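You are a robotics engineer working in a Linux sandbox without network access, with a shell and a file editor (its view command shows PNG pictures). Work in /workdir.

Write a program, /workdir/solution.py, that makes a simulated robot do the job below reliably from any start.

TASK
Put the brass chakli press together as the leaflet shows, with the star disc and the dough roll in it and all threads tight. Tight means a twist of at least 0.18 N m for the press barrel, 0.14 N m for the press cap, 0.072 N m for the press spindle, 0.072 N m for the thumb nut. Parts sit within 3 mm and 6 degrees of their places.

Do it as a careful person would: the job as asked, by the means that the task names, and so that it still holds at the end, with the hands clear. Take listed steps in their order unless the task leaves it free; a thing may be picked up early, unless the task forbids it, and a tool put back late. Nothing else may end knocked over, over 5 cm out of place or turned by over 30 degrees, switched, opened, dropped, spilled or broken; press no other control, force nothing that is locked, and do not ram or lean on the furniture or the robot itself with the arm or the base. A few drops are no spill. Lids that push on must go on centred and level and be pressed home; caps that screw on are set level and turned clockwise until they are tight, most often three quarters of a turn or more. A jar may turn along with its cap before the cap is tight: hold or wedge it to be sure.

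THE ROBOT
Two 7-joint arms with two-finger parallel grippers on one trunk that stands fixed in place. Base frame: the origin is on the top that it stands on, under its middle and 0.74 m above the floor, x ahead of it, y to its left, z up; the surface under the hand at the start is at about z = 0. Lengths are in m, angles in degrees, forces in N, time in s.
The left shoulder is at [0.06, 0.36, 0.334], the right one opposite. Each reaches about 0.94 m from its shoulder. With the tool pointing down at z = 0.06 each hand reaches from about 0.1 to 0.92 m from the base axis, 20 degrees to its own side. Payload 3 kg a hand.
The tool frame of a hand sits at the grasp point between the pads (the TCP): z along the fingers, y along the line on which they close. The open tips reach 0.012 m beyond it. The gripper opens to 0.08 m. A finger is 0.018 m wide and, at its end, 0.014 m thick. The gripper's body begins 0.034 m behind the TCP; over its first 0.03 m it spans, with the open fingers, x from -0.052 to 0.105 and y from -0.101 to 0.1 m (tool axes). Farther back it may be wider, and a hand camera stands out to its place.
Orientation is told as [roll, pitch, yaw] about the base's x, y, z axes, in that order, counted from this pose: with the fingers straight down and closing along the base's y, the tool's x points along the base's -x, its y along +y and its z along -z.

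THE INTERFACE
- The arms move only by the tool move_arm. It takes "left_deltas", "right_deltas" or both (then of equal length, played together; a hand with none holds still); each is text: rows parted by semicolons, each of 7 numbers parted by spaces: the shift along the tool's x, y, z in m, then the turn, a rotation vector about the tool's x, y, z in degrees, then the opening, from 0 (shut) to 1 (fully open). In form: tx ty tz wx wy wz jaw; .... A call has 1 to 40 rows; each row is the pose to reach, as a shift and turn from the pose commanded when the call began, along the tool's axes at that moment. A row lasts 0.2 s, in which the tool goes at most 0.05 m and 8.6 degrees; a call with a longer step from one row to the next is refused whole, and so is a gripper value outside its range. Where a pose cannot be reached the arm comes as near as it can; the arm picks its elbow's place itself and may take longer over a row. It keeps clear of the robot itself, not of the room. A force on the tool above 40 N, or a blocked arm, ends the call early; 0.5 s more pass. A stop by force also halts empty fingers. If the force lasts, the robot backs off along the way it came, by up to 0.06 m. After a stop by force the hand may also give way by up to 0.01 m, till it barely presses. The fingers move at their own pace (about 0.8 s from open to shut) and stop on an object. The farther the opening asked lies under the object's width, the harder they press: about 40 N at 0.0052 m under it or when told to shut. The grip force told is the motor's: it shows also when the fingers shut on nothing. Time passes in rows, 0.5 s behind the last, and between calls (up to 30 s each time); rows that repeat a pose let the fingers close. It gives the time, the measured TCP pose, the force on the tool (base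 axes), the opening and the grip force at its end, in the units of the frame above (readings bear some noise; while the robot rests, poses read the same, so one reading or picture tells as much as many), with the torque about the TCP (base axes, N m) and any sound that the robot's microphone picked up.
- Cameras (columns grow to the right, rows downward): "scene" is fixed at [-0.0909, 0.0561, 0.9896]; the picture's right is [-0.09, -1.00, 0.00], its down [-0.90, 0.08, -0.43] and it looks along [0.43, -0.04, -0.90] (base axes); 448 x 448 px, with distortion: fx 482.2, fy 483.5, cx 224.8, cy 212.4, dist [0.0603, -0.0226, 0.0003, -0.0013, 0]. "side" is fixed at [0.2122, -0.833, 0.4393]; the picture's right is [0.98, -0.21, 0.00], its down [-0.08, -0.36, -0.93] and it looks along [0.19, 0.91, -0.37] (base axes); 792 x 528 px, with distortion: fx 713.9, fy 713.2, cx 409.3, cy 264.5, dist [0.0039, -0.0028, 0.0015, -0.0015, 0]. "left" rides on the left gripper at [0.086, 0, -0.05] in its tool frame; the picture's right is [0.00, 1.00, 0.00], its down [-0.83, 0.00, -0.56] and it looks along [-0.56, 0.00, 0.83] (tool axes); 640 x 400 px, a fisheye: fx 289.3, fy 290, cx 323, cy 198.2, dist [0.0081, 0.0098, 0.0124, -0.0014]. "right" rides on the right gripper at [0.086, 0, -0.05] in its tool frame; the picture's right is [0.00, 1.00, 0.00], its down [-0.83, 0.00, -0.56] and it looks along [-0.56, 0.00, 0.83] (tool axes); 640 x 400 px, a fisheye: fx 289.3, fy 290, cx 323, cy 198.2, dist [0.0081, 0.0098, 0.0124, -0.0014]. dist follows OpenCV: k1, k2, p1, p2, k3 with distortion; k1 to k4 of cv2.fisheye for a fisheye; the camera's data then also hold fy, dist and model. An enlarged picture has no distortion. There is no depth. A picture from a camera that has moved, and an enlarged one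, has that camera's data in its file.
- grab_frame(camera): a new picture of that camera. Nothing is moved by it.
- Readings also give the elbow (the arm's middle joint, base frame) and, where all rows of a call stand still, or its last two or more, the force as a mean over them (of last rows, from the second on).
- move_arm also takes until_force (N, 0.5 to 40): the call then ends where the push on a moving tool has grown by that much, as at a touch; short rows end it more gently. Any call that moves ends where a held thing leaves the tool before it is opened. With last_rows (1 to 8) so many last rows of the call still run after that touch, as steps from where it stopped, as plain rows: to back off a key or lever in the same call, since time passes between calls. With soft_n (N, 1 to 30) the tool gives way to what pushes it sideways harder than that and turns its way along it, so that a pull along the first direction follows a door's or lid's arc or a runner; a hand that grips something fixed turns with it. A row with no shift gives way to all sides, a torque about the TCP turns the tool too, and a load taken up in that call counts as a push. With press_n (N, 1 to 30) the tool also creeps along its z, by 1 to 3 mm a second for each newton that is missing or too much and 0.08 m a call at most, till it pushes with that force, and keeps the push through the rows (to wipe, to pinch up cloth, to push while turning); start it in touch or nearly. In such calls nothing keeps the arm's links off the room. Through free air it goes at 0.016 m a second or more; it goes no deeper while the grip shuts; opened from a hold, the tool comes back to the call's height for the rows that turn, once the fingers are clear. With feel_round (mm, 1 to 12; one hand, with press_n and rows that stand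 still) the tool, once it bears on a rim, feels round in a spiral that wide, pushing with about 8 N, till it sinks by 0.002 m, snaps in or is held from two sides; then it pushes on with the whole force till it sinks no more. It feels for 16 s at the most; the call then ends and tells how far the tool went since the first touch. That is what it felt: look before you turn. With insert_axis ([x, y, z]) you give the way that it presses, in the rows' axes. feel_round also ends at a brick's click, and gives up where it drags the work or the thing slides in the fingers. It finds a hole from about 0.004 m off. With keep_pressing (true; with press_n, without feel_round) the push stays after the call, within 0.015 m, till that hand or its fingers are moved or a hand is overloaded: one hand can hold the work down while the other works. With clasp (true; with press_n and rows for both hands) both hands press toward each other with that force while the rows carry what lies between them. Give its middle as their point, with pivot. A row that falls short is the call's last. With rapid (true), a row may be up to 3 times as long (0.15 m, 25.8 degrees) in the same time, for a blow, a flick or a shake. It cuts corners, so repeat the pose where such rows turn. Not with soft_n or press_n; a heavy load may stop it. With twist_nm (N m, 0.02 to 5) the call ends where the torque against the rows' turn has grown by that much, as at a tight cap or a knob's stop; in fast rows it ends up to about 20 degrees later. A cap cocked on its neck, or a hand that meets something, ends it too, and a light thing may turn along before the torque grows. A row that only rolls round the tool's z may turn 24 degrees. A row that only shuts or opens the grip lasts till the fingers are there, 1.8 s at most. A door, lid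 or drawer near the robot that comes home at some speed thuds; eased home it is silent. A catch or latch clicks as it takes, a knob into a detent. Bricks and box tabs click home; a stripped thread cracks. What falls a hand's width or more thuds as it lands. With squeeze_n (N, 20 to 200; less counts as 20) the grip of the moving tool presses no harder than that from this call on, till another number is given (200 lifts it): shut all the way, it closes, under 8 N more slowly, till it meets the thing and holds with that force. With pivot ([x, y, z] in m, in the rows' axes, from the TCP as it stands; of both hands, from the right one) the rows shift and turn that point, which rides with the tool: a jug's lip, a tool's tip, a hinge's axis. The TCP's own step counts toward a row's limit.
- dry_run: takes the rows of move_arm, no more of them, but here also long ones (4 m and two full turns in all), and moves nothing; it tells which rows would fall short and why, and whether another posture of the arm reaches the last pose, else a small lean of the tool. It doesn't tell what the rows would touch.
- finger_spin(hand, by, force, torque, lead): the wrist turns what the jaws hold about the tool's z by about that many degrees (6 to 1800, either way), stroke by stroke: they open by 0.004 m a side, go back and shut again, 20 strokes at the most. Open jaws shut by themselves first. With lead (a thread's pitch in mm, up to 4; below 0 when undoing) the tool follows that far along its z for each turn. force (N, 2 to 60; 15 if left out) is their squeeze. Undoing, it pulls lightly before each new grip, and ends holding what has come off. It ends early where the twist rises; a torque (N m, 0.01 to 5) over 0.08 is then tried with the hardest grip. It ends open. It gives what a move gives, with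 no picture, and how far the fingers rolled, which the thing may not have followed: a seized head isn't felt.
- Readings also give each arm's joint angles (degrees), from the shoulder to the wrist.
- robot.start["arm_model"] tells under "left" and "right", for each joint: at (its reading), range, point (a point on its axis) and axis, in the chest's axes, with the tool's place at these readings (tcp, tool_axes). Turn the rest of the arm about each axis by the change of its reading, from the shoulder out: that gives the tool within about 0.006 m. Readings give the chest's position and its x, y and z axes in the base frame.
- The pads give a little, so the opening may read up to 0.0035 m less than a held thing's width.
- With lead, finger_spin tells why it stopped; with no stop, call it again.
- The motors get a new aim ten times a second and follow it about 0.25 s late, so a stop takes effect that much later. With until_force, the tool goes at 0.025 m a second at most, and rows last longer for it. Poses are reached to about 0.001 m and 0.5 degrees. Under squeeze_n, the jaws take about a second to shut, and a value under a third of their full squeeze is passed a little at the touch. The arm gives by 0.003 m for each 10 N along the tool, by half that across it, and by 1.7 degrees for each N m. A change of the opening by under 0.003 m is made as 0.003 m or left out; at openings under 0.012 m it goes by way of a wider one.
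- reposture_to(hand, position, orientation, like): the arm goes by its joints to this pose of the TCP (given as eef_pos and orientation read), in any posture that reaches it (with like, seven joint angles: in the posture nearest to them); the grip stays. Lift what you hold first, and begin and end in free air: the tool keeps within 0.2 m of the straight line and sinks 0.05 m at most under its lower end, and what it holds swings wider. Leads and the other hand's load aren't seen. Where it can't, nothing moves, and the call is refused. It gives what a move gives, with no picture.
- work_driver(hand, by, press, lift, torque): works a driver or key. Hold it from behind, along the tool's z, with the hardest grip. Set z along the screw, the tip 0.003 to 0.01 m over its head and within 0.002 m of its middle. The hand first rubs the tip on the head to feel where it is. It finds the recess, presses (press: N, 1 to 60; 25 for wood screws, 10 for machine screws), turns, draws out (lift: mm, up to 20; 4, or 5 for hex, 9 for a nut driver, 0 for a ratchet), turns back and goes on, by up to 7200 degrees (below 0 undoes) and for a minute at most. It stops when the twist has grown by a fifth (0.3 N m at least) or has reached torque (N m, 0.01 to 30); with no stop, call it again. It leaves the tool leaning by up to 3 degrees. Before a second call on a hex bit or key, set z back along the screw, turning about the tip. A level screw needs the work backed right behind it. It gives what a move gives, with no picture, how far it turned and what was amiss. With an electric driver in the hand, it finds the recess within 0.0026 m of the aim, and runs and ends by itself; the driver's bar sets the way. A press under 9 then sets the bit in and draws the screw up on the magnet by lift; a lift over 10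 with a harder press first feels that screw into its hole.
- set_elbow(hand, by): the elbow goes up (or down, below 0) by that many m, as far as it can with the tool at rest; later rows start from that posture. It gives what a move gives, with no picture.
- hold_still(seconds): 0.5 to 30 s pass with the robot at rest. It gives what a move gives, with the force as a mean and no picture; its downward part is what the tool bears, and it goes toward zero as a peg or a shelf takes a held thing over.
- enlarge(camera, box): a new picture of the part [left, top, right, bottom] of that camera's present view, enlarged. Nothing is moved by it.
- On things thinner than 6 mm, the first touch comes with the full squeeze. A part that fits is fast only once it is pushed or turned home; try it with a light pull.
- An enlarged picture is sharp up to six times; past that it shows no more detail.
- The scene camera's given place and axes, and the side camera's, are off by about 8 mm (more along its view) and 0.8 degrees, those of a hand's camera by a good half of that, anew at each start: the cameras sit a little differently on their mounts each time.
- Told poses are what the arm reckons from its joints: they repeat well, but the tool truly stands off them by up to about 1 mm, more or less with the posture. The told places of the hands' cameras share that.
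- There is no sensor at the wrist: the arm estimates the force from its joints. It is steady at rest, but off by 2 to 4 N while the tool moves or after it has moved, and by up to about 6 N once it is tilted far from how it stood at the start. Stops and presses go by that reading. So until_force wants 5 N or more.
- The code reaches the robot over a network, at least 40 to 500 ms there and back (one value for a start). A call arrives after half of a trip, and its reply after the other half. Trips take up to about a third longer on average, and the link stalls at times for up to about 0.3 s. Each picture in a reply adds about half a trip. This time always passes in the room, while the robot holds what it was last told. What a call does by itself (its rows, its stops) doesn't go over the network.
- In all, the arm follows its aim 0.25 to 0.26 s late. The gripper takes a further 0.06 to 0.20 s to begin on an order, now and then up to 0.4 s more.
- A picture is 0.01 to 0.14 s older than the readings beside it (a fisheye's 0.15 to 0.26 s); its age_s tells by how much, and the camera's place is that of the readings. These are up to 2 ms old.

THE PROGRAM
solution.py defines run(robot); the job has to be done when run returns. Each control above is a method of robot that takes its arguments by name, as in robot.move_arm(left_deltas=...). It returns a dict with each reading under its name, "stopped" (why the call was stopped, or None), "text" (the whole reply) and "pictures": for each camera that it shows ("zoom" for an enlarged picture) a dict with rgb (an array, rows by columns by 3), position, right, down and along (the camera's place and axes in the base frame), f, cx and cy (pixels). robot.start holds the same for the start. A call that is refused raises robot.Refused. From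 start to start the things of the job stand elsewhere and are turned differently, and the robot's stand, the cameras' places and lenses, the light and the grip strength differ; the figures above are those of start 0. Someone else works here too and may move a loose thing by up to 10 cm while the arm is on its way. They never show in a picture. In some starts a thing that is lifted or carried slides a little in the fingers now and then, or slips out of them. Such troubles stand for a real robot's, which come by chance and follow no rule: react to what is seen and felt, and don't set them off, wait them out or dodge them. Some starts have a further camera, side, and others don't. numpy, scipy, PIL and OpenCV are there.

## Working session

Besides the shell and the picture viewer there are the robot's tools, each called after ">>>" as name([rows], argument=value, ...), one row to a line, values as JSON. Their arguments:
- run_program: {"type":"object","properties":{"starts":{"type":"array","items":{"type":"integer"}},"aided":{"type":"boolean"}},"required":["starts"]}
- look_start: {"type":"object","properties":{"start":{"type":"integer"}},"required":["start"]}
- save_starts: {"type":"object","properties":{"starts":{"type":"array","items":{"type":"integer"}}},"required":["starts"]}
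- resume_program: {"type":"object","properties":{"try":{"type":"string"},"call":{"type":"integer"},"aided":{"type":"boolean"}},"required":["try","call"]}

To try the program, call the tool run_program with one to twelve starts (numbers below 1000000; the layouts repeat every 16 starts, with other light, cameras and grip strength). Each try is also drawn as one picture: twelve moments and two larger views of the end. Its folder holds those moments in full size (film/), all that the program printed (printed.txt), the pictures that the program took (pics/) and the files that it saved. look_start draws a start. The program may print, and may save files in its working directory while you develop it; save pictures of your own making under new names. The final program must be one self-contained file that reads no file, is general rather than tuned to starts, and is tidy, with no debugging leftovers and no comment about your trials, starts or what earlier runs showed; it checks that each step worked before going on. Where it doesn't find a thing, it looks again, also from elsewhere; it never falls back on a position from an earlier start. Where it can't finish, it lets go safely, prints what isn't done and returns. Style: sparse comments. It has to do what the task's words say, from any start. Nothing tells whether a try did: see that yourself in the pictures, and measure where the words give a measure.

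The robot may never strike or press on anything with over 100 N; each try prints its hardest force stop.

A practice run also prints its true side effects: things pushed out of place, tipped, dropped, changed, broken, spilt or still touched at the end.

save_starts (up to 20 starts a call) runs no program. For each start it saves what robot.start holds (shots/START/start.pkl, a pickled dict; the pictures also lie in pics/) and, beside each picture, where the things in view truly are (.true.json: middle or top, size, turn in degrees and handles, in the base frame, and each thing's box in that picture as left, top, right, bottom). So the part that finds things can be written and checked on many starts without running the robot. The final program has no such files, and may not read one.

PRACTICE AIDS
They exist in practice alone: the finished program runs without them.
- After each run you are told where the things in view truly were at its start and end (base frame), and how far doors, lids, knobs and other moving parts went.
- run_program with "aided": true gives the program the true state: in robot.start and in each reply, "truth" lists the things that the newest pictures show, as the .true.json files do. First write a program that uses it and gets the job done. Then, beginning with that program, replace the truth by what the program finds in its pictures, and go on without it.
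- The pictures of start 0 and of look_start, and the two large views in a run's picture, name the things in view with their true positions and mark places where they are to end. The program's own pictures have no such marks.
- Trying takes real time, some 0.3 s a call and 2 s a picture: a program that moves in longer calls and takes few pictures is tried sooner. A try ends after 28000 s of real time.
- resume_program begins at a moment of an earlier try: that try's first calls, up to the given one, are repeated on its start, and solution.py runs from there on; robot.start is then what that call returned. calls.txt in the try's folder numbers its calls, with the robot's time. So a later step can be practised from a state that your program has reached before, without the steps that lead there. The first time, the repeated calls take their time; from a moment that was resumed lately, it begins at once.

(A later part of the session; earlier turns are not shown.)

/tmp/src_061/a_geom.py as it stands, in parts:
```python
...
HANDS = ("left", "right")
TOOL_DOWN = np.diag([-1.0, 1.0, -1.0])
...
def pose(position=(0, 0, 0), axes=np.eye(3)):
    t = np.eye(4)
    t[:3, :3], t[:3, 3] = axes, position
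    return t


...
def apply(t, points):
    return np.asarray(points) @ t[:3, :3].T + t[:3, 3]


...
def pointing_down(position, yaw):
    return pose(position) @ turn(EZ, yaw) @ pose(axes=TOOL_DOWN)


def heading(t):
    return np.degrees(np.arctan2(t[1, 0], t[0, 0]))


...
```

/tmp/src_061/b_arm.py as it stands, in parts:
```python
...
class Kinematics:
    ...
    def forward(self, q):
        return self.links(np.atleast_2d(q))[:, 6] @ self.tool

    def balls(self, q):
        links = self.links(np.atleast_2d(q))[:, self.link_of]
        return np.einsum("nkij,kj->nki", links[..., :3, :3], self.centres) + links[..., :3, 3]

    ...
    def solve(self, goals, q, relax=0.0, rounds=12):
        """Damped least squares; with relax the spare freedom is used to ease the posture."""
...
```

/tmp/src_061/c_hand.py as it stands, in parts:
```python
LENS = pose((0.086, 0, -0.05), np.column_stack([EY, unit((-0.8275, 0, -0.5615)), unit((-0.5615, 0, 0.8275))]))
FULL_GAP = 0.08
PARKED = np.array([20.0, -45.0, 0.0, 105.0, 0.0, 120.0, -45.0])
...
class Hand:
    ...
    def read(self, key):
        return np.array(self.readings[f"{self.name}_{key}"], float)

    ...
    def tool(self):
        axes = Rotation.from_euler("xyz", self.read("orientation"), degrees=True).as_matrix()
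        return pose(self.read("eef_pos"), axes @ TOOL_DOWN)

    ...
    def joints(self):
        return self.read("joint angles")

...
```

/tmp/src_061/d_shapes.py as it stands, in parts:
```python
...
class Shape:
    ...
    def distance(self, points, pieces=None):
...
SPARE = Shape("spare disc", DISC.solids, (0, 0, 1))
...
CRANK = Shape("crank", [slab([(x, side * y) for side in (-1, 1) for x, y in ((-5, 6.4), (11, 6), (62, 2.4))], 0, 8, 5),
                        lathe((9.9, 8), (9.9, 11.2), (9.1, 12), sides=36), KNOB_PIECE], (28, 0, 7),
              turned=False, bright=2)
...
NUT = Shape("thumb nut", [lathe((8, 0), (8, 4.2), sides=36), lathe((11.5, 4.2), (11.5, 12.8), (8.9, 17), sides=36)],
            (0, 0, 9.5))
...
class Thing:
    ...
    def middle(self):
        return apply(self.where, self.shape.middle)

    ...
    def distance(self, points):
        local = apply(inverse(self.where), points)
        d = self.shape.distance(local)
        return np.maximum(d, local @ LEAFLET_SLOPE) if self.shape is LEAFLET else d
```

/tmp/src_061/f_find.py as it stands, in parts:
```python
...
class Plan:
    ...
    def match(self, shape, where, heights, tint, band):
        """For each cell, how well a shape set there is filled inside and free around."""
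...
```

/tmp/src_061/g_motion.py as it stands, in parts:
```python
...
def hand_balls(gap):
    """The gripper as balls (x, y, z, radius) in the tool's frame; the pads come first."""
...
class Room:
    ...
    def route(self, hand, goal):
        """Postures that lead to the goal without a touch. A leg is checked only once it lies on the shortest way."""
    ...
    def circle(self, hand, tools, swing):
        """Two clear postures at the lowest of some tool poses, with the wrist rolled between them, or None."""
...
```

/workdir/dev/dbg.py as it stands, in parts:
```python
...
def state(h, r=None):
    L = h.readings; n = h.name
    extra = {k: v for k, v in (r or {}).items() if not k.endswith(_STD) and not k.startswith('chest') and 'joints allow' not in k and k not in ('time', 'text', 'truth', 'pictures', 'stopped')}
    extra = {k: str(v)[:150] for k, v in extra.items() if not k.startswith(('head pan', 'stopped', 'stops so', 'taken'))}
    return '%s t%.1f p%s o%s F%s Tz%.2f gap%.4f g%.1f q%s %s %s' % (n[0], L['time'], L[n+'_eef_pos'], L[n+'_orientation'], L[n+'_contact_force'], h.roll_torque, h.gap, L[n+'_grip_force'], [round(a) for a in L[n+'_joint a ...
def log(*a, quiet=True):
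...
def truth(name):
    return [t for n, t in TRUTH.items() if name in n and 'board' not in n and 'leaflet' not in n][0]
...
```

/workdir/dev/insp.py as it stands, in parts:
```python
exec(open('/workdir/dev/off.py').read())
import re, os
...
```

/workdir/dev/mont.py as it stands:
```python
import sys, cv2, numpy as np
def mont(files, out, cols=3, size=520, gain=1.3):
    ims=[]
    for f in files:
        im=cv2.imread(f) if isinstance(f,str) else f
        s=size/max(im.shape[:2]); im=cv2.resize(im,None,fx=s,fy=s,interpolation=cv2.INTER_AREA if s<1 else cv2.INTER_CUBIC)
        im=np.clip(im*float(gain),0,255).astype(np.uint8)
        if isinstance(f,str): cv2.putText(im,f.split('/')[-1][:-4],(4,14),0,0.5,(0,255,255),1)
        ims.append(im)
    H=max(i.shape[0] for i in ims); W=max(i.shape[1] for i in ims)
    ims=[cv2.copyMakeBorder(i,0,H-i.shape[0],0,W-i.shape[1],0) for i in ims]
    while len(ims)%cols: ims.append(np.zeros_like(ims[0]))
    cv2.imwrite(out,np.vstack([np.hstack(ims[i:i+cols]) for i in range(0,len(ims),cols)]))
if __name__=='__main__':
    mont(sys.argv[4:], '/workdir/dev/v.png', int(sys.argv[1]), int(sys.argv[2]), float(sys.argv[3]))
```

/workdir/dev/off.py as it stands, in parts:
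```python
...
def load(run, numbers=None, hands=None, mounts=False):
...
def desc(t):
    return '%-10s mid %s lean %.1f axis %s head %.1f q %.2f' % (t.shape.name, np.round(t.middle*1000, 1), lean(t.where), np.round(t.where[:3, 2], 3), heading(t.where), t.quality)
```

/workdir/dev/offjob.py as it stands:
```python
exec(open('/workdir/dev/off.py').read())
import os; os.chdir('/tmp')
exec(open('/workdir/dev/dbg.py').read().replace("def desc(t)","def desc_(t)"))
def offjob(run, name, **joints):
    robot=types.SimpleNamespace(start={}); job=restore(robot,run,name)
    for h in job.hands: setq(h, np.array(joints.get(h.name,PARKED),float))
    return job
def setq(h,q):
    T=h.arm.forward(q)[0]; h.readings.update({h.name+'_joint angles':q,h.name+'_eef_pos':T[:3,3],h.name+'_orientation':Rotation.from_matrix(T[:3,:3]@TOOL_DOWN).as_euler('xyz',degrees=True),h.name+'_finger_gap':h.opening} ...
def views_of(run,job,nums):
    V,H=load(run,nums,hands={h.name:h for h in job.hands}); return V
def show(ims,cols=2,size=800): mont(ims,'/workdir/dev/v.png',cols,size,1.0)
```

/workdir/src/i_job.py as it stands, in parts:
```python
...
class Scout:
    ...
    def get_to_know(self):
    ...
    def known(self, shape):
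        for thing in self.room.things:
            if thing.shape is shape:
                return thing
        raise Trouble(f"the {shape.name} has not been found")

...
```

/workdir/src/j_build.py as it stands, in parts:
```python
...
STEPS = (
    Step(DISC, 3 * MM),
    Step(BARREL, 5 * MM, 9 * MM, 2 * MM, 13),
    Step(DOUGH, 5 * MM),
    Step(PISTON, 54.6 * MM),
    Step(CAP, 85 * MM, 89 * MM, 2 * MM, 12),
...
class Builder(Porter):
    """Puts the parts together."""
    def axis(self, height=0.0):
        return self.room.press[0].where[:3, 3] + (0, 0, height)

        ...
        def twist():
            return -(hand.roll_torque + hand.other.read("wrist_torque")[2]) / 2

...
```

```bash
cd /workdir; python3 - <<'E'
import cv2,numpy as np,glob
d='runs/062_start200/film/'
fs=sorted(glob.glob(d+'*.png'))
ims=[cv2.imread(f) for f in fs]
g=[cv2.cvtColor(i,cv2.COLOR_BGR2GRAY) for i in ims]
print(g[0].shape)
ref=g[4]
for name,(x0,y0,x1,y1) in dict(leaflet_r=(235,60,300,120),leaflet_l=(85,85,140,135),board=(370,125,405,170)).items():
    t=cv2.resize(ref[y0:y1,x0:x1],None,fx=4,fy=4,interpolation=cv2.INTER_CUBIC); out=[]
    for f,i in zip(fs,g):
        r=cv2.matchTemplate(cv2.resize(i[y0-12:y1+12,x0-12:x1+12],None,fx=4,fy=4,interpolation=cv2.INTER_CUBIC),t,cv2.TM_CCOEFF_NORMED)
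        _,m,_,p=cv2.minMaxLoc(r); out.append('%s:(%.2f,%.2f)%s'%(f[-9:-4].split('_')[-1],p[0]/4-12,p[1]/4-12,'' if m>0.85 else '?'))
    print(name,*out)
P=[cv2.resize(cv2.imread('runs/062_start200/pics/%d_zoom.png'%n),(600,600)) for n in (624,627,630)]
cv2.imwrite('dev/v.png',np.hstack(P))
E
grep -n "inspect\|crank" runs/061_start120/log.txt | sed -n 1,400p | awk -F: '$1>0' | grep -n ">> inspect" | tail -4; grep -n "CHECKPOINT" runs/061_start120/log.txt
```

```text
(400, 640)
leaflet_r 0s:(0.25,0.25)? 37s:(0.00,0.00) 102s:(0.00,-0.75)? 148s:(0.00,0.00) 216s:(0.00,0.00) 316s:(0.00,0.00) 484s:(-0.25,0.00) 667s:(0.25,0.25)? 830s:(-0.25,0.00) 977s:(0.25,-0.50)? 1205s:(0.00,-1.00)? 1365s:(0.50,-0.75)
leaflet_l 0s:(0.00,0.75) 37s:(-0.25,12.00) 102s:(0.00,-0.25) 148s:(0.00,0.00) 216s:(0.00,0.00) 316s:(-0.25,12.00) 484s:(0.00,0.00) 667s:(0.00,-12.00) 830s:(0.00,0.00) 977s:(0.00,0.00) 1205s:(0.00,0.00) 1365s:(0.00,0.00)
board 0s:(-3.50,12.00)? 37s:(-4.00,12.00)? 102s:(-12.00,7.25)? 148s:(-12.00,12.00)? 216s:(0.00,0.00) 316s:(-3.50,0.75)? 484s:(-5.50,7.00)? 667s:(-3.50,8.00)? 830s:(-12.00,7.50)? 977s:(-2.75,12.00)? 1205s:(3.00,12.00)? 1365s:(-2.50,12.00)?
35:901:>> inspect left spindle
44:1088:>> inspect right crank
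59:1139:>> inspect left crank
84:1243:>> inspect left thumb nut
95:CHECKPOINT known call 66 t 100.7
192:CHECKPOINT star call 109 t 159.3
377:CHECKPOINT barrel call 210 t 343.3
555:CHECKPOINT dough call 294 t 478.2
655:CHECKPOINT piston call 340 t 541.9
828:CHECKPOINT cap call 433 t 712.5
889:CHECKPOINT lock call 472 t 771.2
1076:CHECKPOINT spindle call 591 t 976.3
1233:CHECKPOINT crank call 672 t 1119.7
1448:CHECKPOINT thumb call 800 t 1348.8
```

View /workdir/dev/v.png

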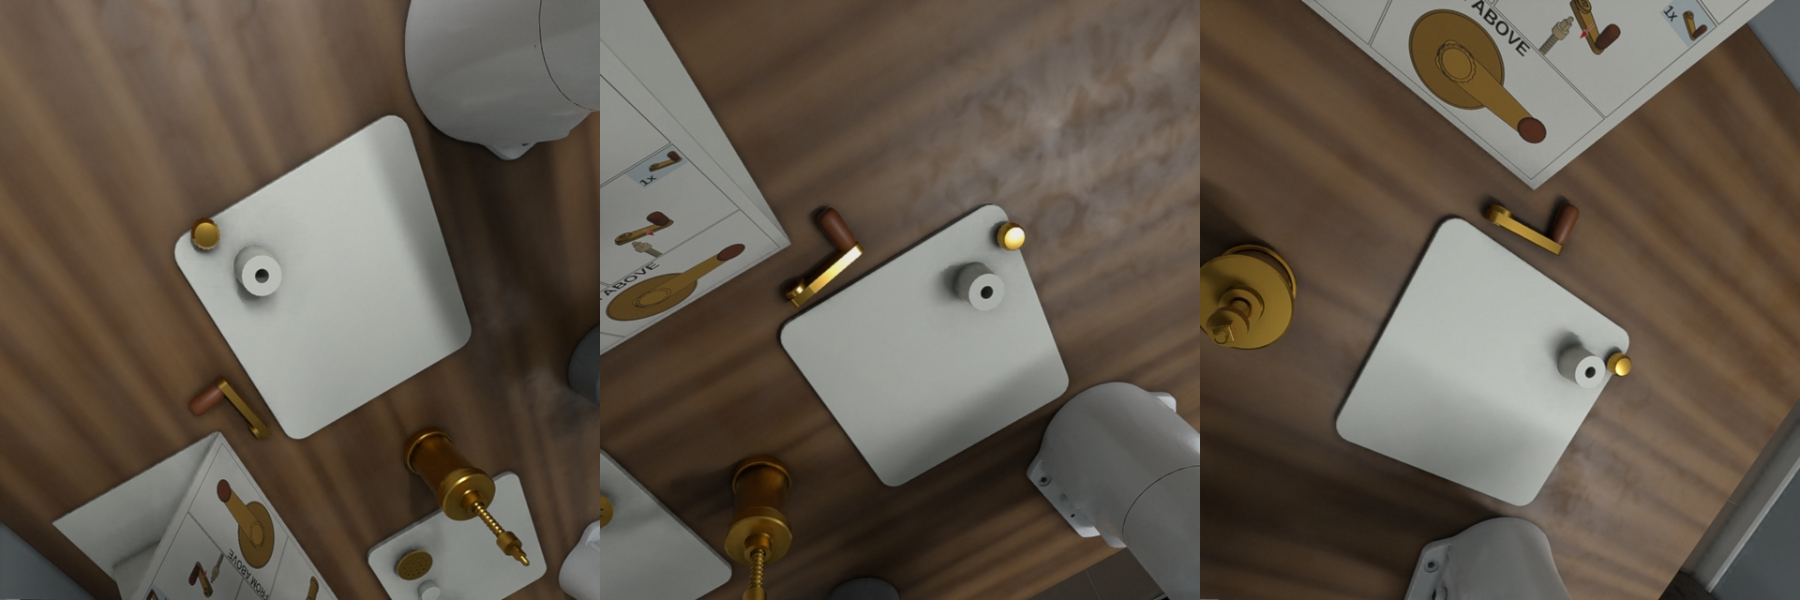

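```bash
cd /workdir; sed -n 1076,1140p runs/061_start120/log.txt | cut -c1-210; cat dev/off.py | head -40; cat > /tmp/chk.py <<'E'
exec(open('/workdir/dev/offjob.py').read())
job=offjob('061_start120','spindle'); room=job.room; h=job.hands[1]
print('leaflet',room.leaflet.where[:3,3],heading(room.leaflet.where),room.leaflet.middle)
th=job.known(CRANK); print(th.middle,th.top)
h.opening=FULL_GAP
poses=[pointing_down((*th.middle[:2],th.top+rise),yaw) for rise in (0.07,0.12) for yaw in range(0,360,40)]
P=room.circle(h,poses,100); print(P)
B=hand_balls(FULL_GAP)
for a,b in ((PARKED,P[0]),(P[0],P[1])):
  print('leg')
  for s in np.linspace(0.6,1,9) if a is PARKED else np.linspace(0,1,9):
    q=a+s*(b-a); T=h.arm.forward(q)[0]
    d=room.leaflet.distance(apply(T,B[:,:3]))-B[:,3]; k=d.argmin()
    L=h.arm.balls(q)[0]; e=room.leaflet.distance(L)-h.arm.radii
    print('%.2f'%s,T[:3,3].round(3),'hand %.0f'%(d[k]*1e3),(B[k]*1e3).round(),apply(T,B[k,:3]).round(3),'arm %.0f'%(e.min()*1e3),e.argmin(),L[e.argmin()].round(3))
E
python3 /tmp/chk.py 2>&1 | tail -30
```

```text
CHECKPOINT spindle call 591 t 976.3
TRUTH ring [233, -18] t0 z[0, 14] | star disc [232, -18] t0 z[3, 5] | dough roll [233, -19] t0 z[5, 55] | piston [233, -18] t0 z[55, 88] | crank [402, -187] t88 z[-2, 21] | barrel [233, -18] t0 z[5, 95] | cap [
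<< persist 3.6s 
>> persist 
>> complete crank
>> put_on crank
>> fetch crank
>> likely_hand crank
>> plan_pick crank 
<< plan_pick 2.2s crank      foot [ 378.5 -160.2    8.8] lean 82.0 axis [0.983 0.122 0.139] head -82.8 q 0.73 | pick right cost 5.8 around 270 slant 75 open 34
<< likely_hand 2.2s 
   #592 move_arm 1 rows to 0 0 0 0 0 0 1  -> r t979.3 p[0.2613, -0.2864, 0.6723] o[0.2, 0.0, 64.9] F[0.0, 0.7, -2.6] Tz0.04 gap0.0801 g0.0 q[20, -45, 0, 105, 0, 120, -45]  
>> inspect right crank
   #593 reposture_to   -> l t982.9 p[0.2604, 0.2876, 0.6722] o[0.1, -0.3, -64.7] F[0.5, 0.0, -3.1] Tz0.01 gap0.0550 g0.1 q[19, -45, 0, 105, 0, 120, -45]  
   #594 reposture_to   -> r t986.2 p[0.3887, -0.1871, 0.0914] o[-0.1, 0.1, 80.0] F[-0.1, 0.6, -1.4] Tz0.11 gap0.0801 g0.0 q[24, 3, 4, 161, -1, 16, -51]  
   #595 hold_still  {'seconds': 0.5} -> r t987.3 p[0.3888, -0.1869, 0.0916] o[-0.1, 0.1, 80.1] F[-0.1, 0.6, -1.3] Tz0.10 gap0.0801 g0.0 q[24, 3, 4, 161, -1, 16, -51]  
   #596 view 93
   #597 reposture_to   -> r t990.7 p[0.3888, -0.1874, 0.092] o[0.1, -0.1, -20.3] F[1.0, 2.3, -1.0] Tz0.15 gap0.0801 g0.1 q[29, 3, -1, 161, 0, 16, 48]  
   #598 hold_still  {'seconds': 0.5} -> r t991.9 p[0.3888, -0.1875, 0.092] o[0.1, -0.1, -20.2] F[1.1, 2.2, -1.0] Tz0.16 gap0.0801 g0.0 q[29, 3, -1, 161, 0, 16, 48]  
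   #599 view 94
<< inspect 0.9s crank      foot [ 377.5 -160.8    9.7] lean 87.8 axis [0.991 0.128 0.038] head -82.5 q 0.86
>> plan_pick crank 
<< plan_pick 1.8s crank      foot [ 377.5 -160.8    9.7] lean 87.8 axis [0.991 0.128 0.038] head -82.5 q 0.86 | pick right cost 6.6 around 270 slant 80 open 34
>> pick_up crank  
   #600 move_arm 1 rows to 0 0 0 0 0 0 0.42  -> r t996.0 p[0.3888, -0.1875, 0.092] o[0.1, -0.1, -20.2] F[1.1, 2.2, -1.1] Tz0.15 gap0.0332 g0.1 q[29, 3, -1, 161, 0, 16, 48]  
   #601 reposture_to   -> r t999.5 p[0.4202, -0.2183, 0.42] o[0.3, -0.2, 79.3] F[1.4, 0.7, -2.9] Tz0.12 gap0.0332 g0.1 q[13, -31, 7, 136, 4, 75, -61]  
   #602 reposture_to   -> r t1002.9 p[0.4234, -0.2181, 0.0657] o[-2.5, -7.7, -172.2] F[1.4, 1.5, -0.7] Tz0.09 gap0.0332 g0.1 q[3, 12, 16, 153, 2, 23, -170]  
   #603 hold_still  {'seconds': 0.5} -> r t1004.0 p[0.4234, -0.2181, 0.0659] o[-2.5, -7.7, -172.3] F[1.4, 1.5, -0.7] Tz0.09 gap0.0332 g0.0 q[3, 12, 16, 153, 2, 23, -170]  
   #604 view 95
      fit(pick_up) crank      foot [ 377.  -160.3    9.8] lean 87.8 axis [0.992 0.121 0.038] head -83.0 q 0.64
      fit(pick_up) crank      foot [ 377.5 -160.5    9.9] lean 87.6 axis [0.992 0.122 0.042] head -82.9 q 0.79
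   #605 move_arm 8 rows to -0.0006 -0.0004 0.0399 -0.62 0.11 0.35 0.42 {'until_force': 8.0} -> r t1006.6 p[0.417, -0.2167, 0.0267] o[-2.0, -7.8, -172.4] F[0.4, 0.3, 0.1] Tz0.03 gap0.0332 g0.1 q[6, 19, 13, 152, 
   #606 move_arm 4 rows to 0 -0 0.0061 -0.14 0.2 0.25 0.42 {'until_force': 8.0} -> r t1008.0 p[0.4158, -0.2169, 0.0202] o[-2.0, -7.8, -173.0] F[2.0, 0.1, -0.7] Tz0.07 gap0.0332 g0.1 q[6, 20, 13, 152, -3, 16, -1
   #607 move_arm 2 rows to 0.0004 -0.0003 0.0025 -0.22 0.18 -0.34 0.42 {'until_force': 8.0} -> r t1009.1 p[0.4166, -0.2159, 0.0178] o[-2.0, -7.2, -172.4] F[1.0, 1.4, -0.7] Tz0.18 gap0.0332 g0.2 q[7, 21, 12, 152
   #608 move_arm 1 rows to 0 0 0 0 0 0 0  -> r t1010.3 p[0.4165, -0.216, 0.0177] o[-2.0, -7.2, -172.4] F[1.0, 1.0, -0.1] Tz0.19 gap0.0178 g34.1 q[7, 21, 12, 152, -4, 14, -166]  
   #609 hold_still  {'seconds': 0.5} -> r t1011.4 p[0.4165, -0.216, 0.0177] o[-2.0, -7.2, -172.4] F[0.8, 1.7, -0.8] Tz0.18 gap0.0178 g33.9 q[7, 21, 12, 152, -4, 14, -166]  
   #610 move_arm 3 rows to -0.0015 -0.0004 -0.0119 0 0 0 0  -> r t1012.7 p[0.4157, -0.2163, 0.0294] o[-2.0, -7.2, -172.4] F[-0.3, 1.8, -4.2] Tz0.14 gap0.0178 g33.9 q[6, 18, 13, 153, -3, 16, -166]  
   #611 move_arm 4 rows to -0.0073 -0.002 -0.0575 0 0 0 0  -> r t1014.1 p[0.4156, -0.216, 0.0878] o[-2.0, -7.2, -172.4] F[1.0, 2.2, -4.5] Tz0.24 gap0.0178 g33.6 q[2, 6, 18, 155, 3, 26, -170]  
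<< pick_up 0.4s 
>> set_down right  
   #612 reposture_to   -> r t1017.2 p[0.4192, -0.1531, 0.4198] o[-0.1, 0.2, 103.5] F[0.4, 3.2, -2.5] Tz0.10 gap0.0178 g34.0 q[18, -27, 10, 132, 4, 74, -78]  
   #613 reposture_to   -> r t1020.9 p[0.2671, -0.1532, 0.093] o[0.3, 65.2, -29.4] F[4.1, 0.6, -1.3] Tz0.11 gap0.0178 g33.7 q[6, 18, 13, 148, 42, 72, 14]  
   #614 hold_still  {'seconds': 0.5} -> r t1022.0 p[0.2671, -0.1532, 0.0928] o[0.4, 65.2, -29.7] F[4.5, 1.1, -1.1] Tz0.08 gap0.0178 g34.2 q[6, 18, 13, 148, 43, 72, 13]  
   #615 view 96
>> measure_load right 
      fit(measure_load) crank      foot [-29.7 -59.9  14.2] lean 99.6 axis [ 0.986  0.018 -0.166] head 91.1 q 0.62
      fit(measure_load) crank      foot [-32.3 -60.5  16.3] lean 99.6 axis [ 0.985  0.045 -0.167] head 92.7 q 0.47
      fit(measure_load) crank      foot [-37.  -60.   19.2] lean 99.6 axis [ 0.986  0.014 -0.167] head 90.9 q 0.26
      fit(measure_load) crank      foot [-41.1 -59.8  22.4] lean 99.6 axis [ 0.986  0.005 -0.167] head 90.3 q 0.43
<< measure_load 0.1s crank      foot [-29.7 -59.9  14.2] lean 99.6 axis [ 0.986  0.018 -0.166] head 91.1 q 0.62
>> let_down right 
   #616 move_arm 8 rows to -0.035 -0.0004 0.0161 0.6 0.24 -1.01 0 {'until_force': 6.0} -> r t1024.6 p[0.2674, -0.153, 0.0555] o[0.7, 65.2, -28.5] F[4.7, 1.9, -0.7] Tz0.10 gap0.0178 g34.2 q[4, 26, 14, 146, 41, 6
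   #617 move_arm 4 rows to -0.0065 -0.0005 0.0031 -0.19 0.23 -0.51 0 {'until_force': 6.0} -> r t1026.0 p[0.267, -0.1537, 0.048] o[3.1, 65.3, -26.2] F[5.6, 0.4, 0.7] Tz0.12 gap0.0178 g33.8 q[4, 27, 14, 146, 42, 
   #618 move_arm 2 rows to -0.0024 0.0001 0.0012 0.12 0.1 0.45 0 {'until_force': 6.0} -> r t1027.1 p[0.2671, -0.1538, 0.0453] o[1.5, 65.5, -27.6] F[4.6, 1.3, -0.1] Tz0.13 gap0.0178 g34.6 q[4, 28, 14, 145, 41, 6
   #619 move_arm 1 rows to 0 0 0 0 0 0 0.4  -> r t1028.1 p[0.2671, -0.1538, 0.0453] o[1.5, 65.5, -27.6] F[4.6, 1.3, 1.0] Tz0.15 gap0.0319 g0.1 q[4, 28, 14, 145, 41, 67, 10]  
   #620 move_arm 4 rows to 0 0 -0.05 0 0 0 0.4  -> r t1029.5 p[0.3066, -0.1764, 0.0662] o[1.5, 65.5, -27.6] F[1.9, 2.2, -2.1] Tz0.20 gap0.0319 g0.0 q[2, 26, 11, 141, 36, 73, 13]  
<< let_down 0.0s 
<< set_down 0.3s 
>> likely_hand crank
>> plan_pick crank 
<< plan_pick 0.1s crank      foot [ 236.2 -204.7    8. ] lean 0.0 axis [-0.  0.  1.] head 60.2 q 0.62 | pick left cost 6.3 around 0 slant 0 open 36
<< likely_hand 0.1s 
   #621 move_arm 1 rows to 0 0 0 0 0 0 1  -> l t1030.9 p[0.2609, 0.2873, 0.672] o[0.1, -0.2, -64.8] F[0.7, 0.4, -1.8] Tz0.05 gap0.0801 g0.1 q[19, -45, 0, 105, 0, 120, -45]  
>> inspect left crank
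   #622 reposture_to   -> r t1032.3 p[0.3064, -0.1759, 0.1163] o[1.5, 65.4, -27.7] F[4.5, 0.2, -0.2] Tz0.17 gap0.0319 g0.1 q[2, 17, 12, 143, 37, 79, 15]  
# offline helpers: load the sources and saved views
import glob, pickle, time, sys, types
for _f in sorted(glob.glob('/workdir/src/*.py')): exec(compile(open(_f).read(), _f, 'exec'))
sys.path.insert(0, '/workdir/dev')
from mont import mont
np.set_printoptions(precision=4, suppress=True, linewidth=220)
SHAPES = {s.name: s for s in (RING, DISC, SPARE, BARREL, DOUGH, PISTON, CAP, SPINDLE, CRANK, NUT, BOARD, HOLDER, PEDESTAL, LEAFLET)}
class FakeHand:
    def __init__(s, name): s.name = name; s.mount = np.eye(4); s.bias = 0.0
def load(run, numbers=None, hands=None, mounts=False):
    hands = hands or {h: FakeHand(h) for h in HANDS}; out = []
    files = sorted(glob.glob(f'/workdir/runs/{run}/v[0-9]*.pkl')) if numbers is None else [f'/workdir/runs/{run}/v{n:03d}.pkl' for n in numbers]
    for f in files:
        d = pickle.load(open(f, 'rb'))
        if mounts: hands[d['hand']].mount = d['mount']; hands[d['hand']].colours = d.get('colours')
        v = View(cv2.imdecode(d['rgb'], 1), d['f'], d['centre'], hands[d['hand']], d['tool'], d['gap'], d['shades'], [Thing(SHAPES[n], w) for n, w in d.get('others', [])])
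        v.truth = d['truth']; v.joints = d['joints']; out.append(v)
    return out, hands
def tr(v, name):
    return [t for n, t in v.truth.items() if name in n and (('board' not in n and 'leaflet' not in n) or name in ('disc board', 'crank board', 'press leaflet'))][0]
def draw(v, things, edges=True, crop=None, scale=1, gain=1.4):
    im = cv2.resize(np.clip(v.rgb[:, :, ::-1]*gain, 0, 255).astype(np.uint8), None, fx=scale, fy=scale, interpolation=cv2.INTER_CUBIC)
    for t in things:
        X, px, n = outline(t.shape, t.where, v, v.camera, 200, masks(v, t.shape))
        if not len(X): continue
        for p in px: cv2.circle(im, tuple(np.int32(((p+0.5)*scale-0.5)*8)), 4, (255, 255, 0), -1, cv2.LINE_AA, 3)
        if edges:
            e, c = find_edges(v, t.shape.tint, px, n, 6)
            for p, k in zip(px+e[:, None]*n, c):
                if k > 0.2: cv2.circle(im, tuple(np.int32(((p+0.5)*scale-0.5)*8)), 4, (255, 0, 255), -1, cv2.LINE_AA, 3)
    return im
def add_columns(V):
    col = np.array([(0.06, y, z, 0.078) for y in (0.36, -0.36) for z in np.arange(0, 0.36, 0.04)])
    for v in V: v.shades = np.vstack([v.shades, col])
def desc(t):
    return '%-10s mid %s lean %.1f axis %s head %.1f q %.2f' % (t.shape.name, np.round(t.middle*1000, 1), lean(t.where), np.round(t.where[:3, 2], 3), heading(t.where), t.quality)
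leaflet [0.4222 0.0354 0.0001] -1.5663620016684086 [0.5182 0.0327 0.0001]
[ 0.3889 -0.1872  0.0093] 0.021811637609494852
[[ 18.7306   2.9775   8.5741 161.1008  -1.601   15.9562 -51.1405]
 [ 25.2249   2.9318   2.3752 161.1239  -0.4272  15.9427  48.0346]]
leg
0.60 [ 0.469 -0.179  0.317] hand 88 [-12. -91. -44.  10.] [ 0.559 -0.192  0.362] arm 175 16 [ 0.467 -0.174  0.461]
0.65 [ 0.468 -0.177  0.284] hand 64 [-12. -91. -44.  10.] [ 0.558 -0.188  0.33 ] arm 157 16 [ 0.466 -0.172  0.429]
0.70 [ 0.464 -0.175  0.252] hand 49 [-12. -91. -44.  10.] [ 0.554 -0.186  0.298] arm 142 16 [ 0.462 -0.171  0.397]
0.75 [ 0.457 -0.175  0.221] hand 36 [-12. -91. -44.  10.] [ 0.548 -0.184  0.267] arm 129 16 [ 0.455 -0.171  0.366]
0.80 [ 0.448 -0.176  0.192] hand 27 [-12. -91. -44.  10.] [ 0.539 -0.184  0.237] arm 120 16 [ 0.446 -0.172  0.337]
0.85 [ 0.436 -0.177  0.164] hand 20 [-12. -91. -44.  10.] [ 0.527 -0.184  0.209] arm 113 16 [ 0.435 -0.175  0.309]
0.90 [ 0.422 -0.18   0.138] hand 16 [-12. -91. -44.  10.] [ 0.514 -0.186  0.182] arm 109 16 [ 0.421 -0.178  0.283]
0.95 [ 0.406 -0.183  0.114] hand 14 [-12. -91. -44.  10.] [ 0.498 -0.188  0.158] arm 107 16 [ 0.406 -0.182  0.259]
1.00 [ 0.389 -0.187  0.092] hand 16 [-12. -91. -44.  10.] [ 0.481 -0.191  0.136] arm 109 16 [ 0.389 -0.187  0.237]
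leg
0.00 [ 0.389 -0.187  0.092] hand 16 [-12. -91. -44.  10.] [ 0.481 -0.191  0.136] arm 109 16 [ 0.389 -0.187  0.237]
0.12 [ 0.389 -0.187  0.092] hand 21 [-12. -84. -55.  18.] [ 0.471 -0.208  0.147] arm 109 16 [ 0.389 -0.187  0.237]
0.25 [ 0.389 -0.187  0.092] hand 32 [-12. -84. -55.  18.] [ 0.465 -0.225  0.147] arm 109 16 [ 0.389 -0.187  0.237]
0.38 [ 0.389 -0.187  0.092] hand 39 [ -6. -43.   9.   3.] [ 0.422 -0.215  0.083] arm 109 16 [ 0.389 -0.187  0.237]
0.50 [ 0.389 -0.187  0.092] hand 44 [ -6. -43.   9.   3.] [ 0.416 -0.221  0.083] arm 109 16 [ 0.389 -0.187  0.237]
0.62 [ 0.389 -0.187  0.092] hand 51 [ -6. -43.   9.   3.] [ 0.407 -0.226  0.083] arm 109 16 [ 0.389 -0.187  0.237]
0.75 [ 0.389 -0.187  0.092] hand 58 [ -6. -43.   9.   3.] [ 0.399 -0.229  0.083] arm 109 16 [ 0.389 -0.187  0.237]
0.88 [ 0.389 -0.187  0.092] hand 58 [-6. 51.  9.  3.] [ 0.401 -0.137  0.083] arm 109 16 [ 0.389 -0.187  0.237]
1.00 [ 0.389 -0.187  0.092] hand 49 [-6. 51.  9.  3.] [ 0.412 -0.141  0.083] arm 109 16 [ 0.389 -0.187  0.237]
```

```bash
cd /workdir; cat > /tmp/chk2.py <<'E'
exec(open('/workdir/dev/offjob.py').read())
for s in (112,113,114,115,118,119,120,121,122,125,126,127):
    run='061_start%d'%s
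    job=offjob(run,'known'); L=job.room.leaflet
    V,_=load(run,range(0,12)); t=[v.truth['chakli press leaflet'] for v in V if 'chakli press leaflet' in v.truth][0]
    if s==112: print(t)
    print(s,'est',L.middle[:2].round(4),'%.1f'%heading(L.where),'q%.2f'%L.quality,{k:np.round(v,4) for k,v in t.items() if k in('middle','mid','yaw','size','centre','pos')})
E
python3 /tmp/chk2.py 2>&1 | tail -16 | cut -c1-420; cat runs/062_start200/pics/613_zoom.json | tr -d ' \n' | cut -c1-600
```

```text
Traceback (most recent call last):
  File "/tmp/chk2.py", line 5, in <module>
    V,_=load(run,range(0,12)); t=[v.truth['chakli press leaflet'] for v in V if 'chakli press leaflet' in v.truth][0]
        ~~~~^^^^^^^^^^^^^^^^^
  File "<string>", line 14, in load
FileNotFoundError: [Errno 2] No such file or directory: '/workdir/runs/061_start112/v000.pkl'
{"position":[0.2814,0.0556,0.3115],"right":[0.8636,-0.5041,0.0038],"down":[-0.4186,-0.7131,0.5624],"along":[-0.2808,-0.4873,-0.8269],"f":1003.9,"cx":317.8,"cy":506.4,"age_s":0.231}
```

>>> save_starts(starts=[200])

```text
shots/200: start.pkl, pics/000_scene.true.json, pics/000_right.true.json, pics/000_left.true.json, pics/000_side.true.json
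```

```bash
cd /workdir; sed -i 's/range(0,12)/range(1,12)/' /tmp/chk2.py; python3 /tmp/chk2.py 2>&1 | tail -16 | cut -c1-420; python3 - <<'E'
import json
j=json.load(open('/workdir/shots/200/pics/000_scene.true.json'))
L=j if isinstance(j,list) else j.get('things',j)
print([t for t in L if 'leaflet' in str(t)])
E
cat > /tmp/replay.py <<'E'
exec(open('/workdir/dev/off.py').read())
import json
run=sys.argv[1]; start=pickle.load(open('/workdir/shots/%s/start.pkl'%run.split('start')[1],'rb'))
pics=iter(sorted(f for f in glob.glob('/workdir/runs/%s/pics/*_zoom.png'%run)))
def setq(h,q):
    T=h.arm.forward(q)[0]; h.readings.update({h.name+'_joint angles':q,h.name+'_eef_pos':T[:3,3],h.name+'_orientation':Rotation.from_matrix(T[:3,:3]@TOOL_DOWN).as_euler('xyz',degrees=True)})
class Mock:
    class Refused(Exception): pass
    start=start
    def reply(s): return dict(job.hands[0].readings,stopped=None)
    def hold_still(s,seconds): return s.reply()
    def enlarge(s,camera,box):
        f=next(pics); j=json.load(open(f[:-3]+'json')); H=job.hands[HANDS.index(camera)]
        print(f[-12:],'told-mine',((np.array(j['position'])-(H.tool@LENS)[:3,3])*1e3).round(1))
        return {'pictures':{'zoom':dict(j,rgb=cv2.imread(f)[:,:,::-1].copy())}}
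    def reposture_to(s,hand,position,orientation,like): setq(job.hands[HANDS.index(hand)],np.array(like)); return s.reply()
    def move_arm(s,**a):
        for H in job.hands:
            if H.name+'_deltas' in a:
                v=[float(x) for x in a[H.name+'_deltas'].split(';')[-1].split()]
                q,ok=H.arm.solve((H.tool@twist(np.r_[v[:3],np.radians(v[3:6])]))[None],H.joints[None],rounds=40); setq(H,q[0])
        return s.reply()
job=Builder(Mock()); job.get_to_know(); room=job.room
print('leaflet',room.leaflet.middle,heading(room.leaflet.where),room.leaflet.quality)
for t in room.things: print(desc(t))
for h in job.hands: setq(h,PARKED.copy())
h=job.hands[1]; th=job.known(CRANK); h.opening=FULL_GAP
room.things=[t for t in room.things if t.shape in (CRANK,NUT,SPARE)]
room.press+= [Thing(s.shape,pose(job.axis(s.seat))) for s in STEPS[:6]]
poses=[pointing_down((*th.middle[:2],th.top+rise),yaw) for rise in (0.07,0.12) for yaw in range(0,360,40)]
P=room.circle(h,poses,100); print(P, room.route(h,P[0]))
B=hand_balls(FULL_GAP)
for s in np.linspace(0.6,1,9):
    q=PARKED+s*(P[0]-PARKED); T=h.arm.forward(q)[0]
    d=room.leaflet.distance(apply(T,B[:,:3]))-B[:,3]; k=d.argmin()
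    print('%.2f'%s,T[:3,3].round(3),'hand %.0f'%(d[k]*1e3),(B[k]*1e3).round(),apply(T,B[k,:3]).round(3))
E
timeout 500 python3 /tmp/replay.py 062_start200 2>&1 | tail -50
```

```text
{'name': 'chakli press leaflet', 'centre': [0.521, 0.031, 0.133], 'size': [0.42, 0.193, 0.265], 'yaw': -89.0, 'tilt': 0, 'foot_top_z': [0.0, 0.265]}
112 est [0.5222 0.0314] 1.0 q0.54 {'centre': array([0.521, 0.031, 0.133]), 'size': array([0.42 , 0.193, 0.265]), 'yaw': np.float64(-89.0)}
113 est [0.5514 0.0646] 1.9 q0.55 {'centre': array([0.552, 0.065, 0.133]), 'size': array([0.42 , 0.193, 0.265]), 'yaw': np.float64(-88.0)}
114 est [ 0.5742 -0.0038] 0.5 q0.56 {'centre': array([ 0.574, -0.004,  0.133]), 'size': array([0.42 , 0.193, 0.265]), 'yaw': np.float64(-90.0)}
115 est [0.5625 0.0977] -5.1 q0.54 {'centre': array([0.563, 0.098, 0.133]), 'size': array([0.42 , 0.193, 0.265]), 'yaw': np.float64(-95.0)}
118 est [0.5034 0.0478] -0.8 q0.53 {'centre': array([0.504, 0.048, 0.133]), 'size': array([0.42 , 0.193, 0.265]), 'yaw': np.float64(-91.0)}
119 est [ 0.5531 -0.0179] 2.7 q0.62 {'centre': array([ 0.551, -0.017,  0.133]), 'size': array([0.42 , 0.193, 0.265]), 'yaw': np.float64(-87.0)}
120 est [0.5182 0.0327] -1.6 q0.55 {'centre': array([0.518, 0.032, 0.133]), 'size': array([0.42 , 0.193, 0.265]), 'yaw': np.float64(-91.0)}
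121 est [0.5699 0.0674] -1.0 q0.54 {'centre': array([0.569, 0.067, 0.133]), 'size': array([0.42 , 0.193, 0.265]), 'yaw': np.float64(-91.0)}
122 est [ 0.5808 -0.0017] -0.4 q0.60 {'centre': array([ 0.581, -0.002,  0.133]), 'size': array([0.42 , 0.193, 0.265]), 'yaw': np.float64(-90.0)}
125 est [0.5669 0.0122] 3.4 q0.63 {'centre': array([0.567, 0.012, 0.133]), 'size': array([0.42 , 0.193, 0.265]), 'yaw': np.float64(-87.0)}
126 est [ 0.5583 -0.1159] -3.3 q0.54 {'centre': array([ 0.558, -0.115,  0.133]), 'size': array([0.42 , 0.193, 0.265]), 'yaw': np.float64(-94.0)}
127 est [0.5366 0.095 ] -1.2 q0.54 {'centre': array([0.537, 0.094, 0.133]), 'size': array([0.42 , 0.193, 0.265]), 'yaw': np.float64(-91.0)}
[{'name': 'chakli press leaflet', 'centre': [0.518, 0.032, 0.133], 'size': [0.42, 0.193, 0.265], 'yaw': -91.0, 'tilt': 0, 'foot_top_z': [0.0, 0.265], 'box': [55, -25, 302, 135]}]
008_zoom.png told-mine [1.4 0.3 0.4]
009_zoom.png told-mine [1.4 0.3 0.4]
013_zoom.png told-mine [1.5 0.5 0.1]
014_zoom.png told-mine [1.5 0.5 0.1]
017_zoom.png told-mine [ 1.2 -0.2  0.2]
018_zoom.png told-mine [ 1.1 -0.2  0.2]
022_zoom.png told-mine [-1.3 -0.5  0.9]
026_zoom.png told-mine [-1.  -0.1  0.6]
029_zoom.png told-mine [-1.8  0.3  0. ]
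033_zoom.png told-mine [-0.1  0.7  0.6]
037_zoom.png told-mine [0.2 0.9 0.4]
040_zoom.png told-mine [0.8 0.7 0.4]
045_zoom.png told-mine [1.  0.5 0.2]
046_zoom.png told-mine [1.  0.5 0.2]
050_zoom.png told-mine [0.8 0.8 0.8]
051_zoom.png told-mine [0.8 0.8 0.7]
054_zoom.png told-mine [ 0.7  1.4 -0. ]
055_zoom.png told-mine [ 0.6  1.4 -0. ]
059_zoom.png told-mine [0.5 0.5 0.5]
063_zoom.png told-mine [1.1 0.5 0.1]
066_zoom.png told-mine [ 0.1  1.  -0.4]
070_zoom.png told-mine [0.6 1.7 0.5]
074_zoom.png told-mine [ 0.4  2.1 -0.1]
077_zoom.png told-mine [0.1 2.2 0.1]
leaflet [0.5197 0.0353 0.0001] -0.8791235845555979 0.33663366336633666
spare disc mid [315.2 266.   23.5] lean 1.5 axis [0.006 0.025 1.   ] head -0.0 q 1.00
piston     mid [244.2 295.8  17.1] lean 0.5 axis [ 0.003 -0.008  1.   ] head 0.0 q 0.98
dough roll mid [204.6 142.4  33.7] lean 0.2 axis [-0.001 -0.002  1.   ] head -0.0 q 0.95
spare disc mid [314.6 126.1  25. ] lean 0.6 axis [-0.001 -0.01   1.   ] head -0.0 q 0.97
star disc  mid [314.8 196.   24.5] lean 1.3 axis [0.006 0.022 1.   ] head -0.0 q 0.94
barrel     mid [ 230.9 -126.9   32.2] lean 89.8 axis [0.952 0.306 0.004] head -162.2 q 0.77
thumb nut  mid [ 333.3 -341.7   16.9] lean 10.1 axis [-0.006 -0.175  0.985] head -0.1 q 0.90
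cap        mid [ 143.7 -215.    20.5] lean 16.6 axis [-0.285 -0.     0.958] head 0.1 q 0.71
spindle    mid [ 311.2 -297.7   64.5] lean 0.5 axis [ 0.007 -0.005  1.   ] head 0.0 q 0.62
crank      mid [ 388.9 -186.7   14.3] lean 84.8 axis [0.986 0.139 0.091] head -81.9 q 0.50
[[ 18.8879   2.0179   8.6309 161.1538  -1.0337  16.8574 -51.4696]
 [ 23.0967   1.9952   4.5346 161.1627  -0.5355  16.8527  48.1687]] [[ 18.8879   2.0179   8.6309 161.1538  -1.0337  16.8574 -51.4696]]
0.60 [ 0.467 -0.178  0.32 ] hand 92 [-12. -91. -44.  10.] [ 0.557 -0.191  0.366]
0.65 [ 0.465 -0.176  0.287] hand 71 [-12. -91. -44.  10.] [ 0.556 -0.188  0.333]
0.70 [ 0.462 -0.175  0.256] hand 56 [-12. -91. -44.  10.] [ 0.552 -0.185  0.301]
0.75 [ 0.455 -0.174  0.225] hand 43 [-12. -91. -44.  10.] [ 0.546 -0.184  0.27 ]
0.80 [ 0.446 -0.175  0.196] hand 33 [-12. -91. -44.  10.] [ 0.537 -0.183  0.241]
0.85 [ 0.435 -0.177  0.168] hand 26 [-12. -91. -44.  10.] [ 0.526 -0.184  0.213]
0.90 [ 0.422 -0.179  0.142] hand 22 [-12. -91. -44.  10.] [ 0.513 -0.185  0.187]
0.95 [ 0.406 -0.183  0.118] hand 20 [-12. -91. -44.  10.] [ 0.498 -0.188  0.162]
1.00 [ 0.389 -0.187  0.096] hand 21 [-12. -91. -44.  10.] [ 0.481 -0.191  0.14 ]
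```

```bash
cd /workdir; cat > /tmp/chk3.py <<'E'
import glob,pickle,re,numpy as np,os
for run in sorted(glob.glob('/workdir/runs/06[01]_*')+glob.glob('/workdir/runs/05[3-9]_*')):
    if not os.path.exists(run+'/log.txt'): continue
    lines=open(run+'/log.txt').read().split('\n'); at={}
    for i,l in enumerate(lines):
        m=re.match(r'\s+#\d+ view (\d+)',l)
        if m: at[int(m[1])]=i
    last=None
    for f in sorted(glob.glob(run+'/v[0-9]*.pkl')):
        n=int(f[-7:-4]); t=pickle.load(open(f,'rb'))['truth'] or {}
        t=t.get('chakli press leaflet')
        if not t: continue
        c=np.array(t['centre'][:2])
        if last is not None and (np.abs(c-last[1]).max()>0.0015 or abs(t['yaw']-last[2])>0.5):
            print('==',run[-12:],'views',last[0],n,((c-last[1])*1e3).round(),t['yaw']-last[2], 'leaflet',c)
            if n-last[0]<=3:
                for l in lines[at[last[0]]:at[n]]:
                    if 'reposture' in l or re.match(r'>> (inspect|pick_up|set_down|aim|examine|survey|lock|come_down)',l) or 'STOP' in l: print('    ',l[:150])
        last=n,c,t['yaw']
E
timeout 550 python3 /tmp/chk3.py | head -90
```

```text
== /053_start11 views 35 36 [1. 2.] 0.0 leaflet [ 0.526 -0.072]
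     >> set_down right  
        #127 reposture_to   -> r t212.5 p[0.4035, -0.3038, 0.1494] o[-18.9, 38.3, -103.1] F[-2.1, 0.0, -2.9] Tz0.04 gap0.0490 g32.9 q[-9, -2, 3, 154, 47, 5
        #128 reposture_to   -> r t213.8 p[0.3928, -0.2774, 0.1394] o[-18.7, 38.3, -88.3] F[-1.1, 0.4, -2.4] Tz-0.14 gap0.0490 g32.7 q[-7, 1, 6, 151, 41, 60
        #130 reposture_to   -> r t217.8 p[0.3255, -0.1795, 0.0882] o[-18.9, 38.3, -13.1] F[-1.4, 1.1, -1.5] Tz-0.05 gap0.0490 g32.5 q[15, 15, 14, 142, 6, 6
     >> survey right
        #136 reposture_to   -> r t229.3 p[0.3473, -0.3387, 0.3717] o[14.5, 3.1, 64.0] F[0.0, 1.3, -0.3] Tz0.08 gap0.0629 g0.0 q[5, -40, -3, 147, 2, 87, -61
== s/055_start2 views 37 38 [5. 1.] 1.0 leaflet [ 0.579 -0.003]
        #129 move_arm 3 rows to -0.0002 -0.0002 0.0038 0.25 0.2 -0.16 0.82 {'until_force': 8.0} -> l t211.8 p[0.4476, -0.0726, 0.0347] o[16.1, -0.2, -89.5]
     >> survey left
        #132 reposture_to   -> l t217.3 p[0.3467, 0.3357, 0.3812] o[-14.0, 4.0, -64.0] F[1.9, -1.0, -1.1] Tz0.08 gap0.0780 g0.0 q[7, -40, -4, 146, 1, 88, -
== s/056_start7 views 52 53 [5. 3.] 0.0 leaflet [ 0.556 -0.014]
     >> inspect right dough roll
        #297 reposture_to   -> r t498.4 p[0.35, -0.1399, 0.1274] o[0.1, -0.1, 80.1] F[0.7, 0.0, -0.3] Tz0.00 gap0.0796 g0.2 q[29, -6, 8, 163, 2, 23, -45]  
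== /060_start11 views 35 36 [4. 5.] 1.0 leaflet [ 0.529 -0.069]
     >> set_down right  
        #128 reposture_to   -> r t214.0 p[0.4036, -0.3012, 0.1481] o[-17.3, 28.6, -100.3] F[0.5, -0.4, -3.2] Tz-0.09 gap0.0490 g33.2 q[-2, -4, 1, 155, 39, 
        #129 reposture_to   -> r t215.9 p[0.3227, -0.1795, 0.0864] o[-17.2, 28.6, -10.2] F[-1.0, 0.7, -0.1] Tz-0.10 gap0.0490 g33.0 q[20, 10, 12, 148, 4, 5
== 061_start114 views 37 38 [4. 1.] 1.0 leaflet [ 0.578 -0.003]
        #130 move_arm 3 rows to 0.0001 -0.0002 0.0032 -0.03 0.38 -0.14 0.82 {'until_force': 8.0} -> l t221.6 p[0.4479, -0.1037, 0.0346] o[15.4, -0.1, -89.5
     >> survey left
        #133 reposture_to   -> l t227.1 p[0.3569, 0.3524, 0.3991] o[-15.3, 3.6, -64.5] F[2.1, -0.4, 0.3] Tz0.00 gap0.0780 g0.0 q[5, -37, -5, 141, 1, 91, -6
== 061_start119 views 51 52 [6. 4.] 0.0 leaflet [ 0.557 -0.013]
        #253 reposture_to   -> r t432.6 p[0.4203, 0.2521, 0.2999] o[0.2, -0.1, 108.7] F[-1.6, -0.5, -1.6] Tz-0.03 gap0.0357 g3.4 q[50, 32, 12, 79, -6, 70, 
        #254 reposture_to   -> r t435.2 p[0.3502, -0.1398, 0.0886] o[-0.4, 65.1, 59.5] F[-1.1, -2.6, -5.1] Tz0.13 gap0.0357 g3.3 q[39, 34, 6, 117, -16, 94,
     >> survey right
        #260 reposture_to   -> r t446.8 p[0.3521, -0.3382, 0.385] o[14.7, 4.1, 64.3] F[-3.4, 1.1, 0.1] Tz0.11 gap0.0496 g0.0 q[7, -38, -4, 144, 1, 89, -60]
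```

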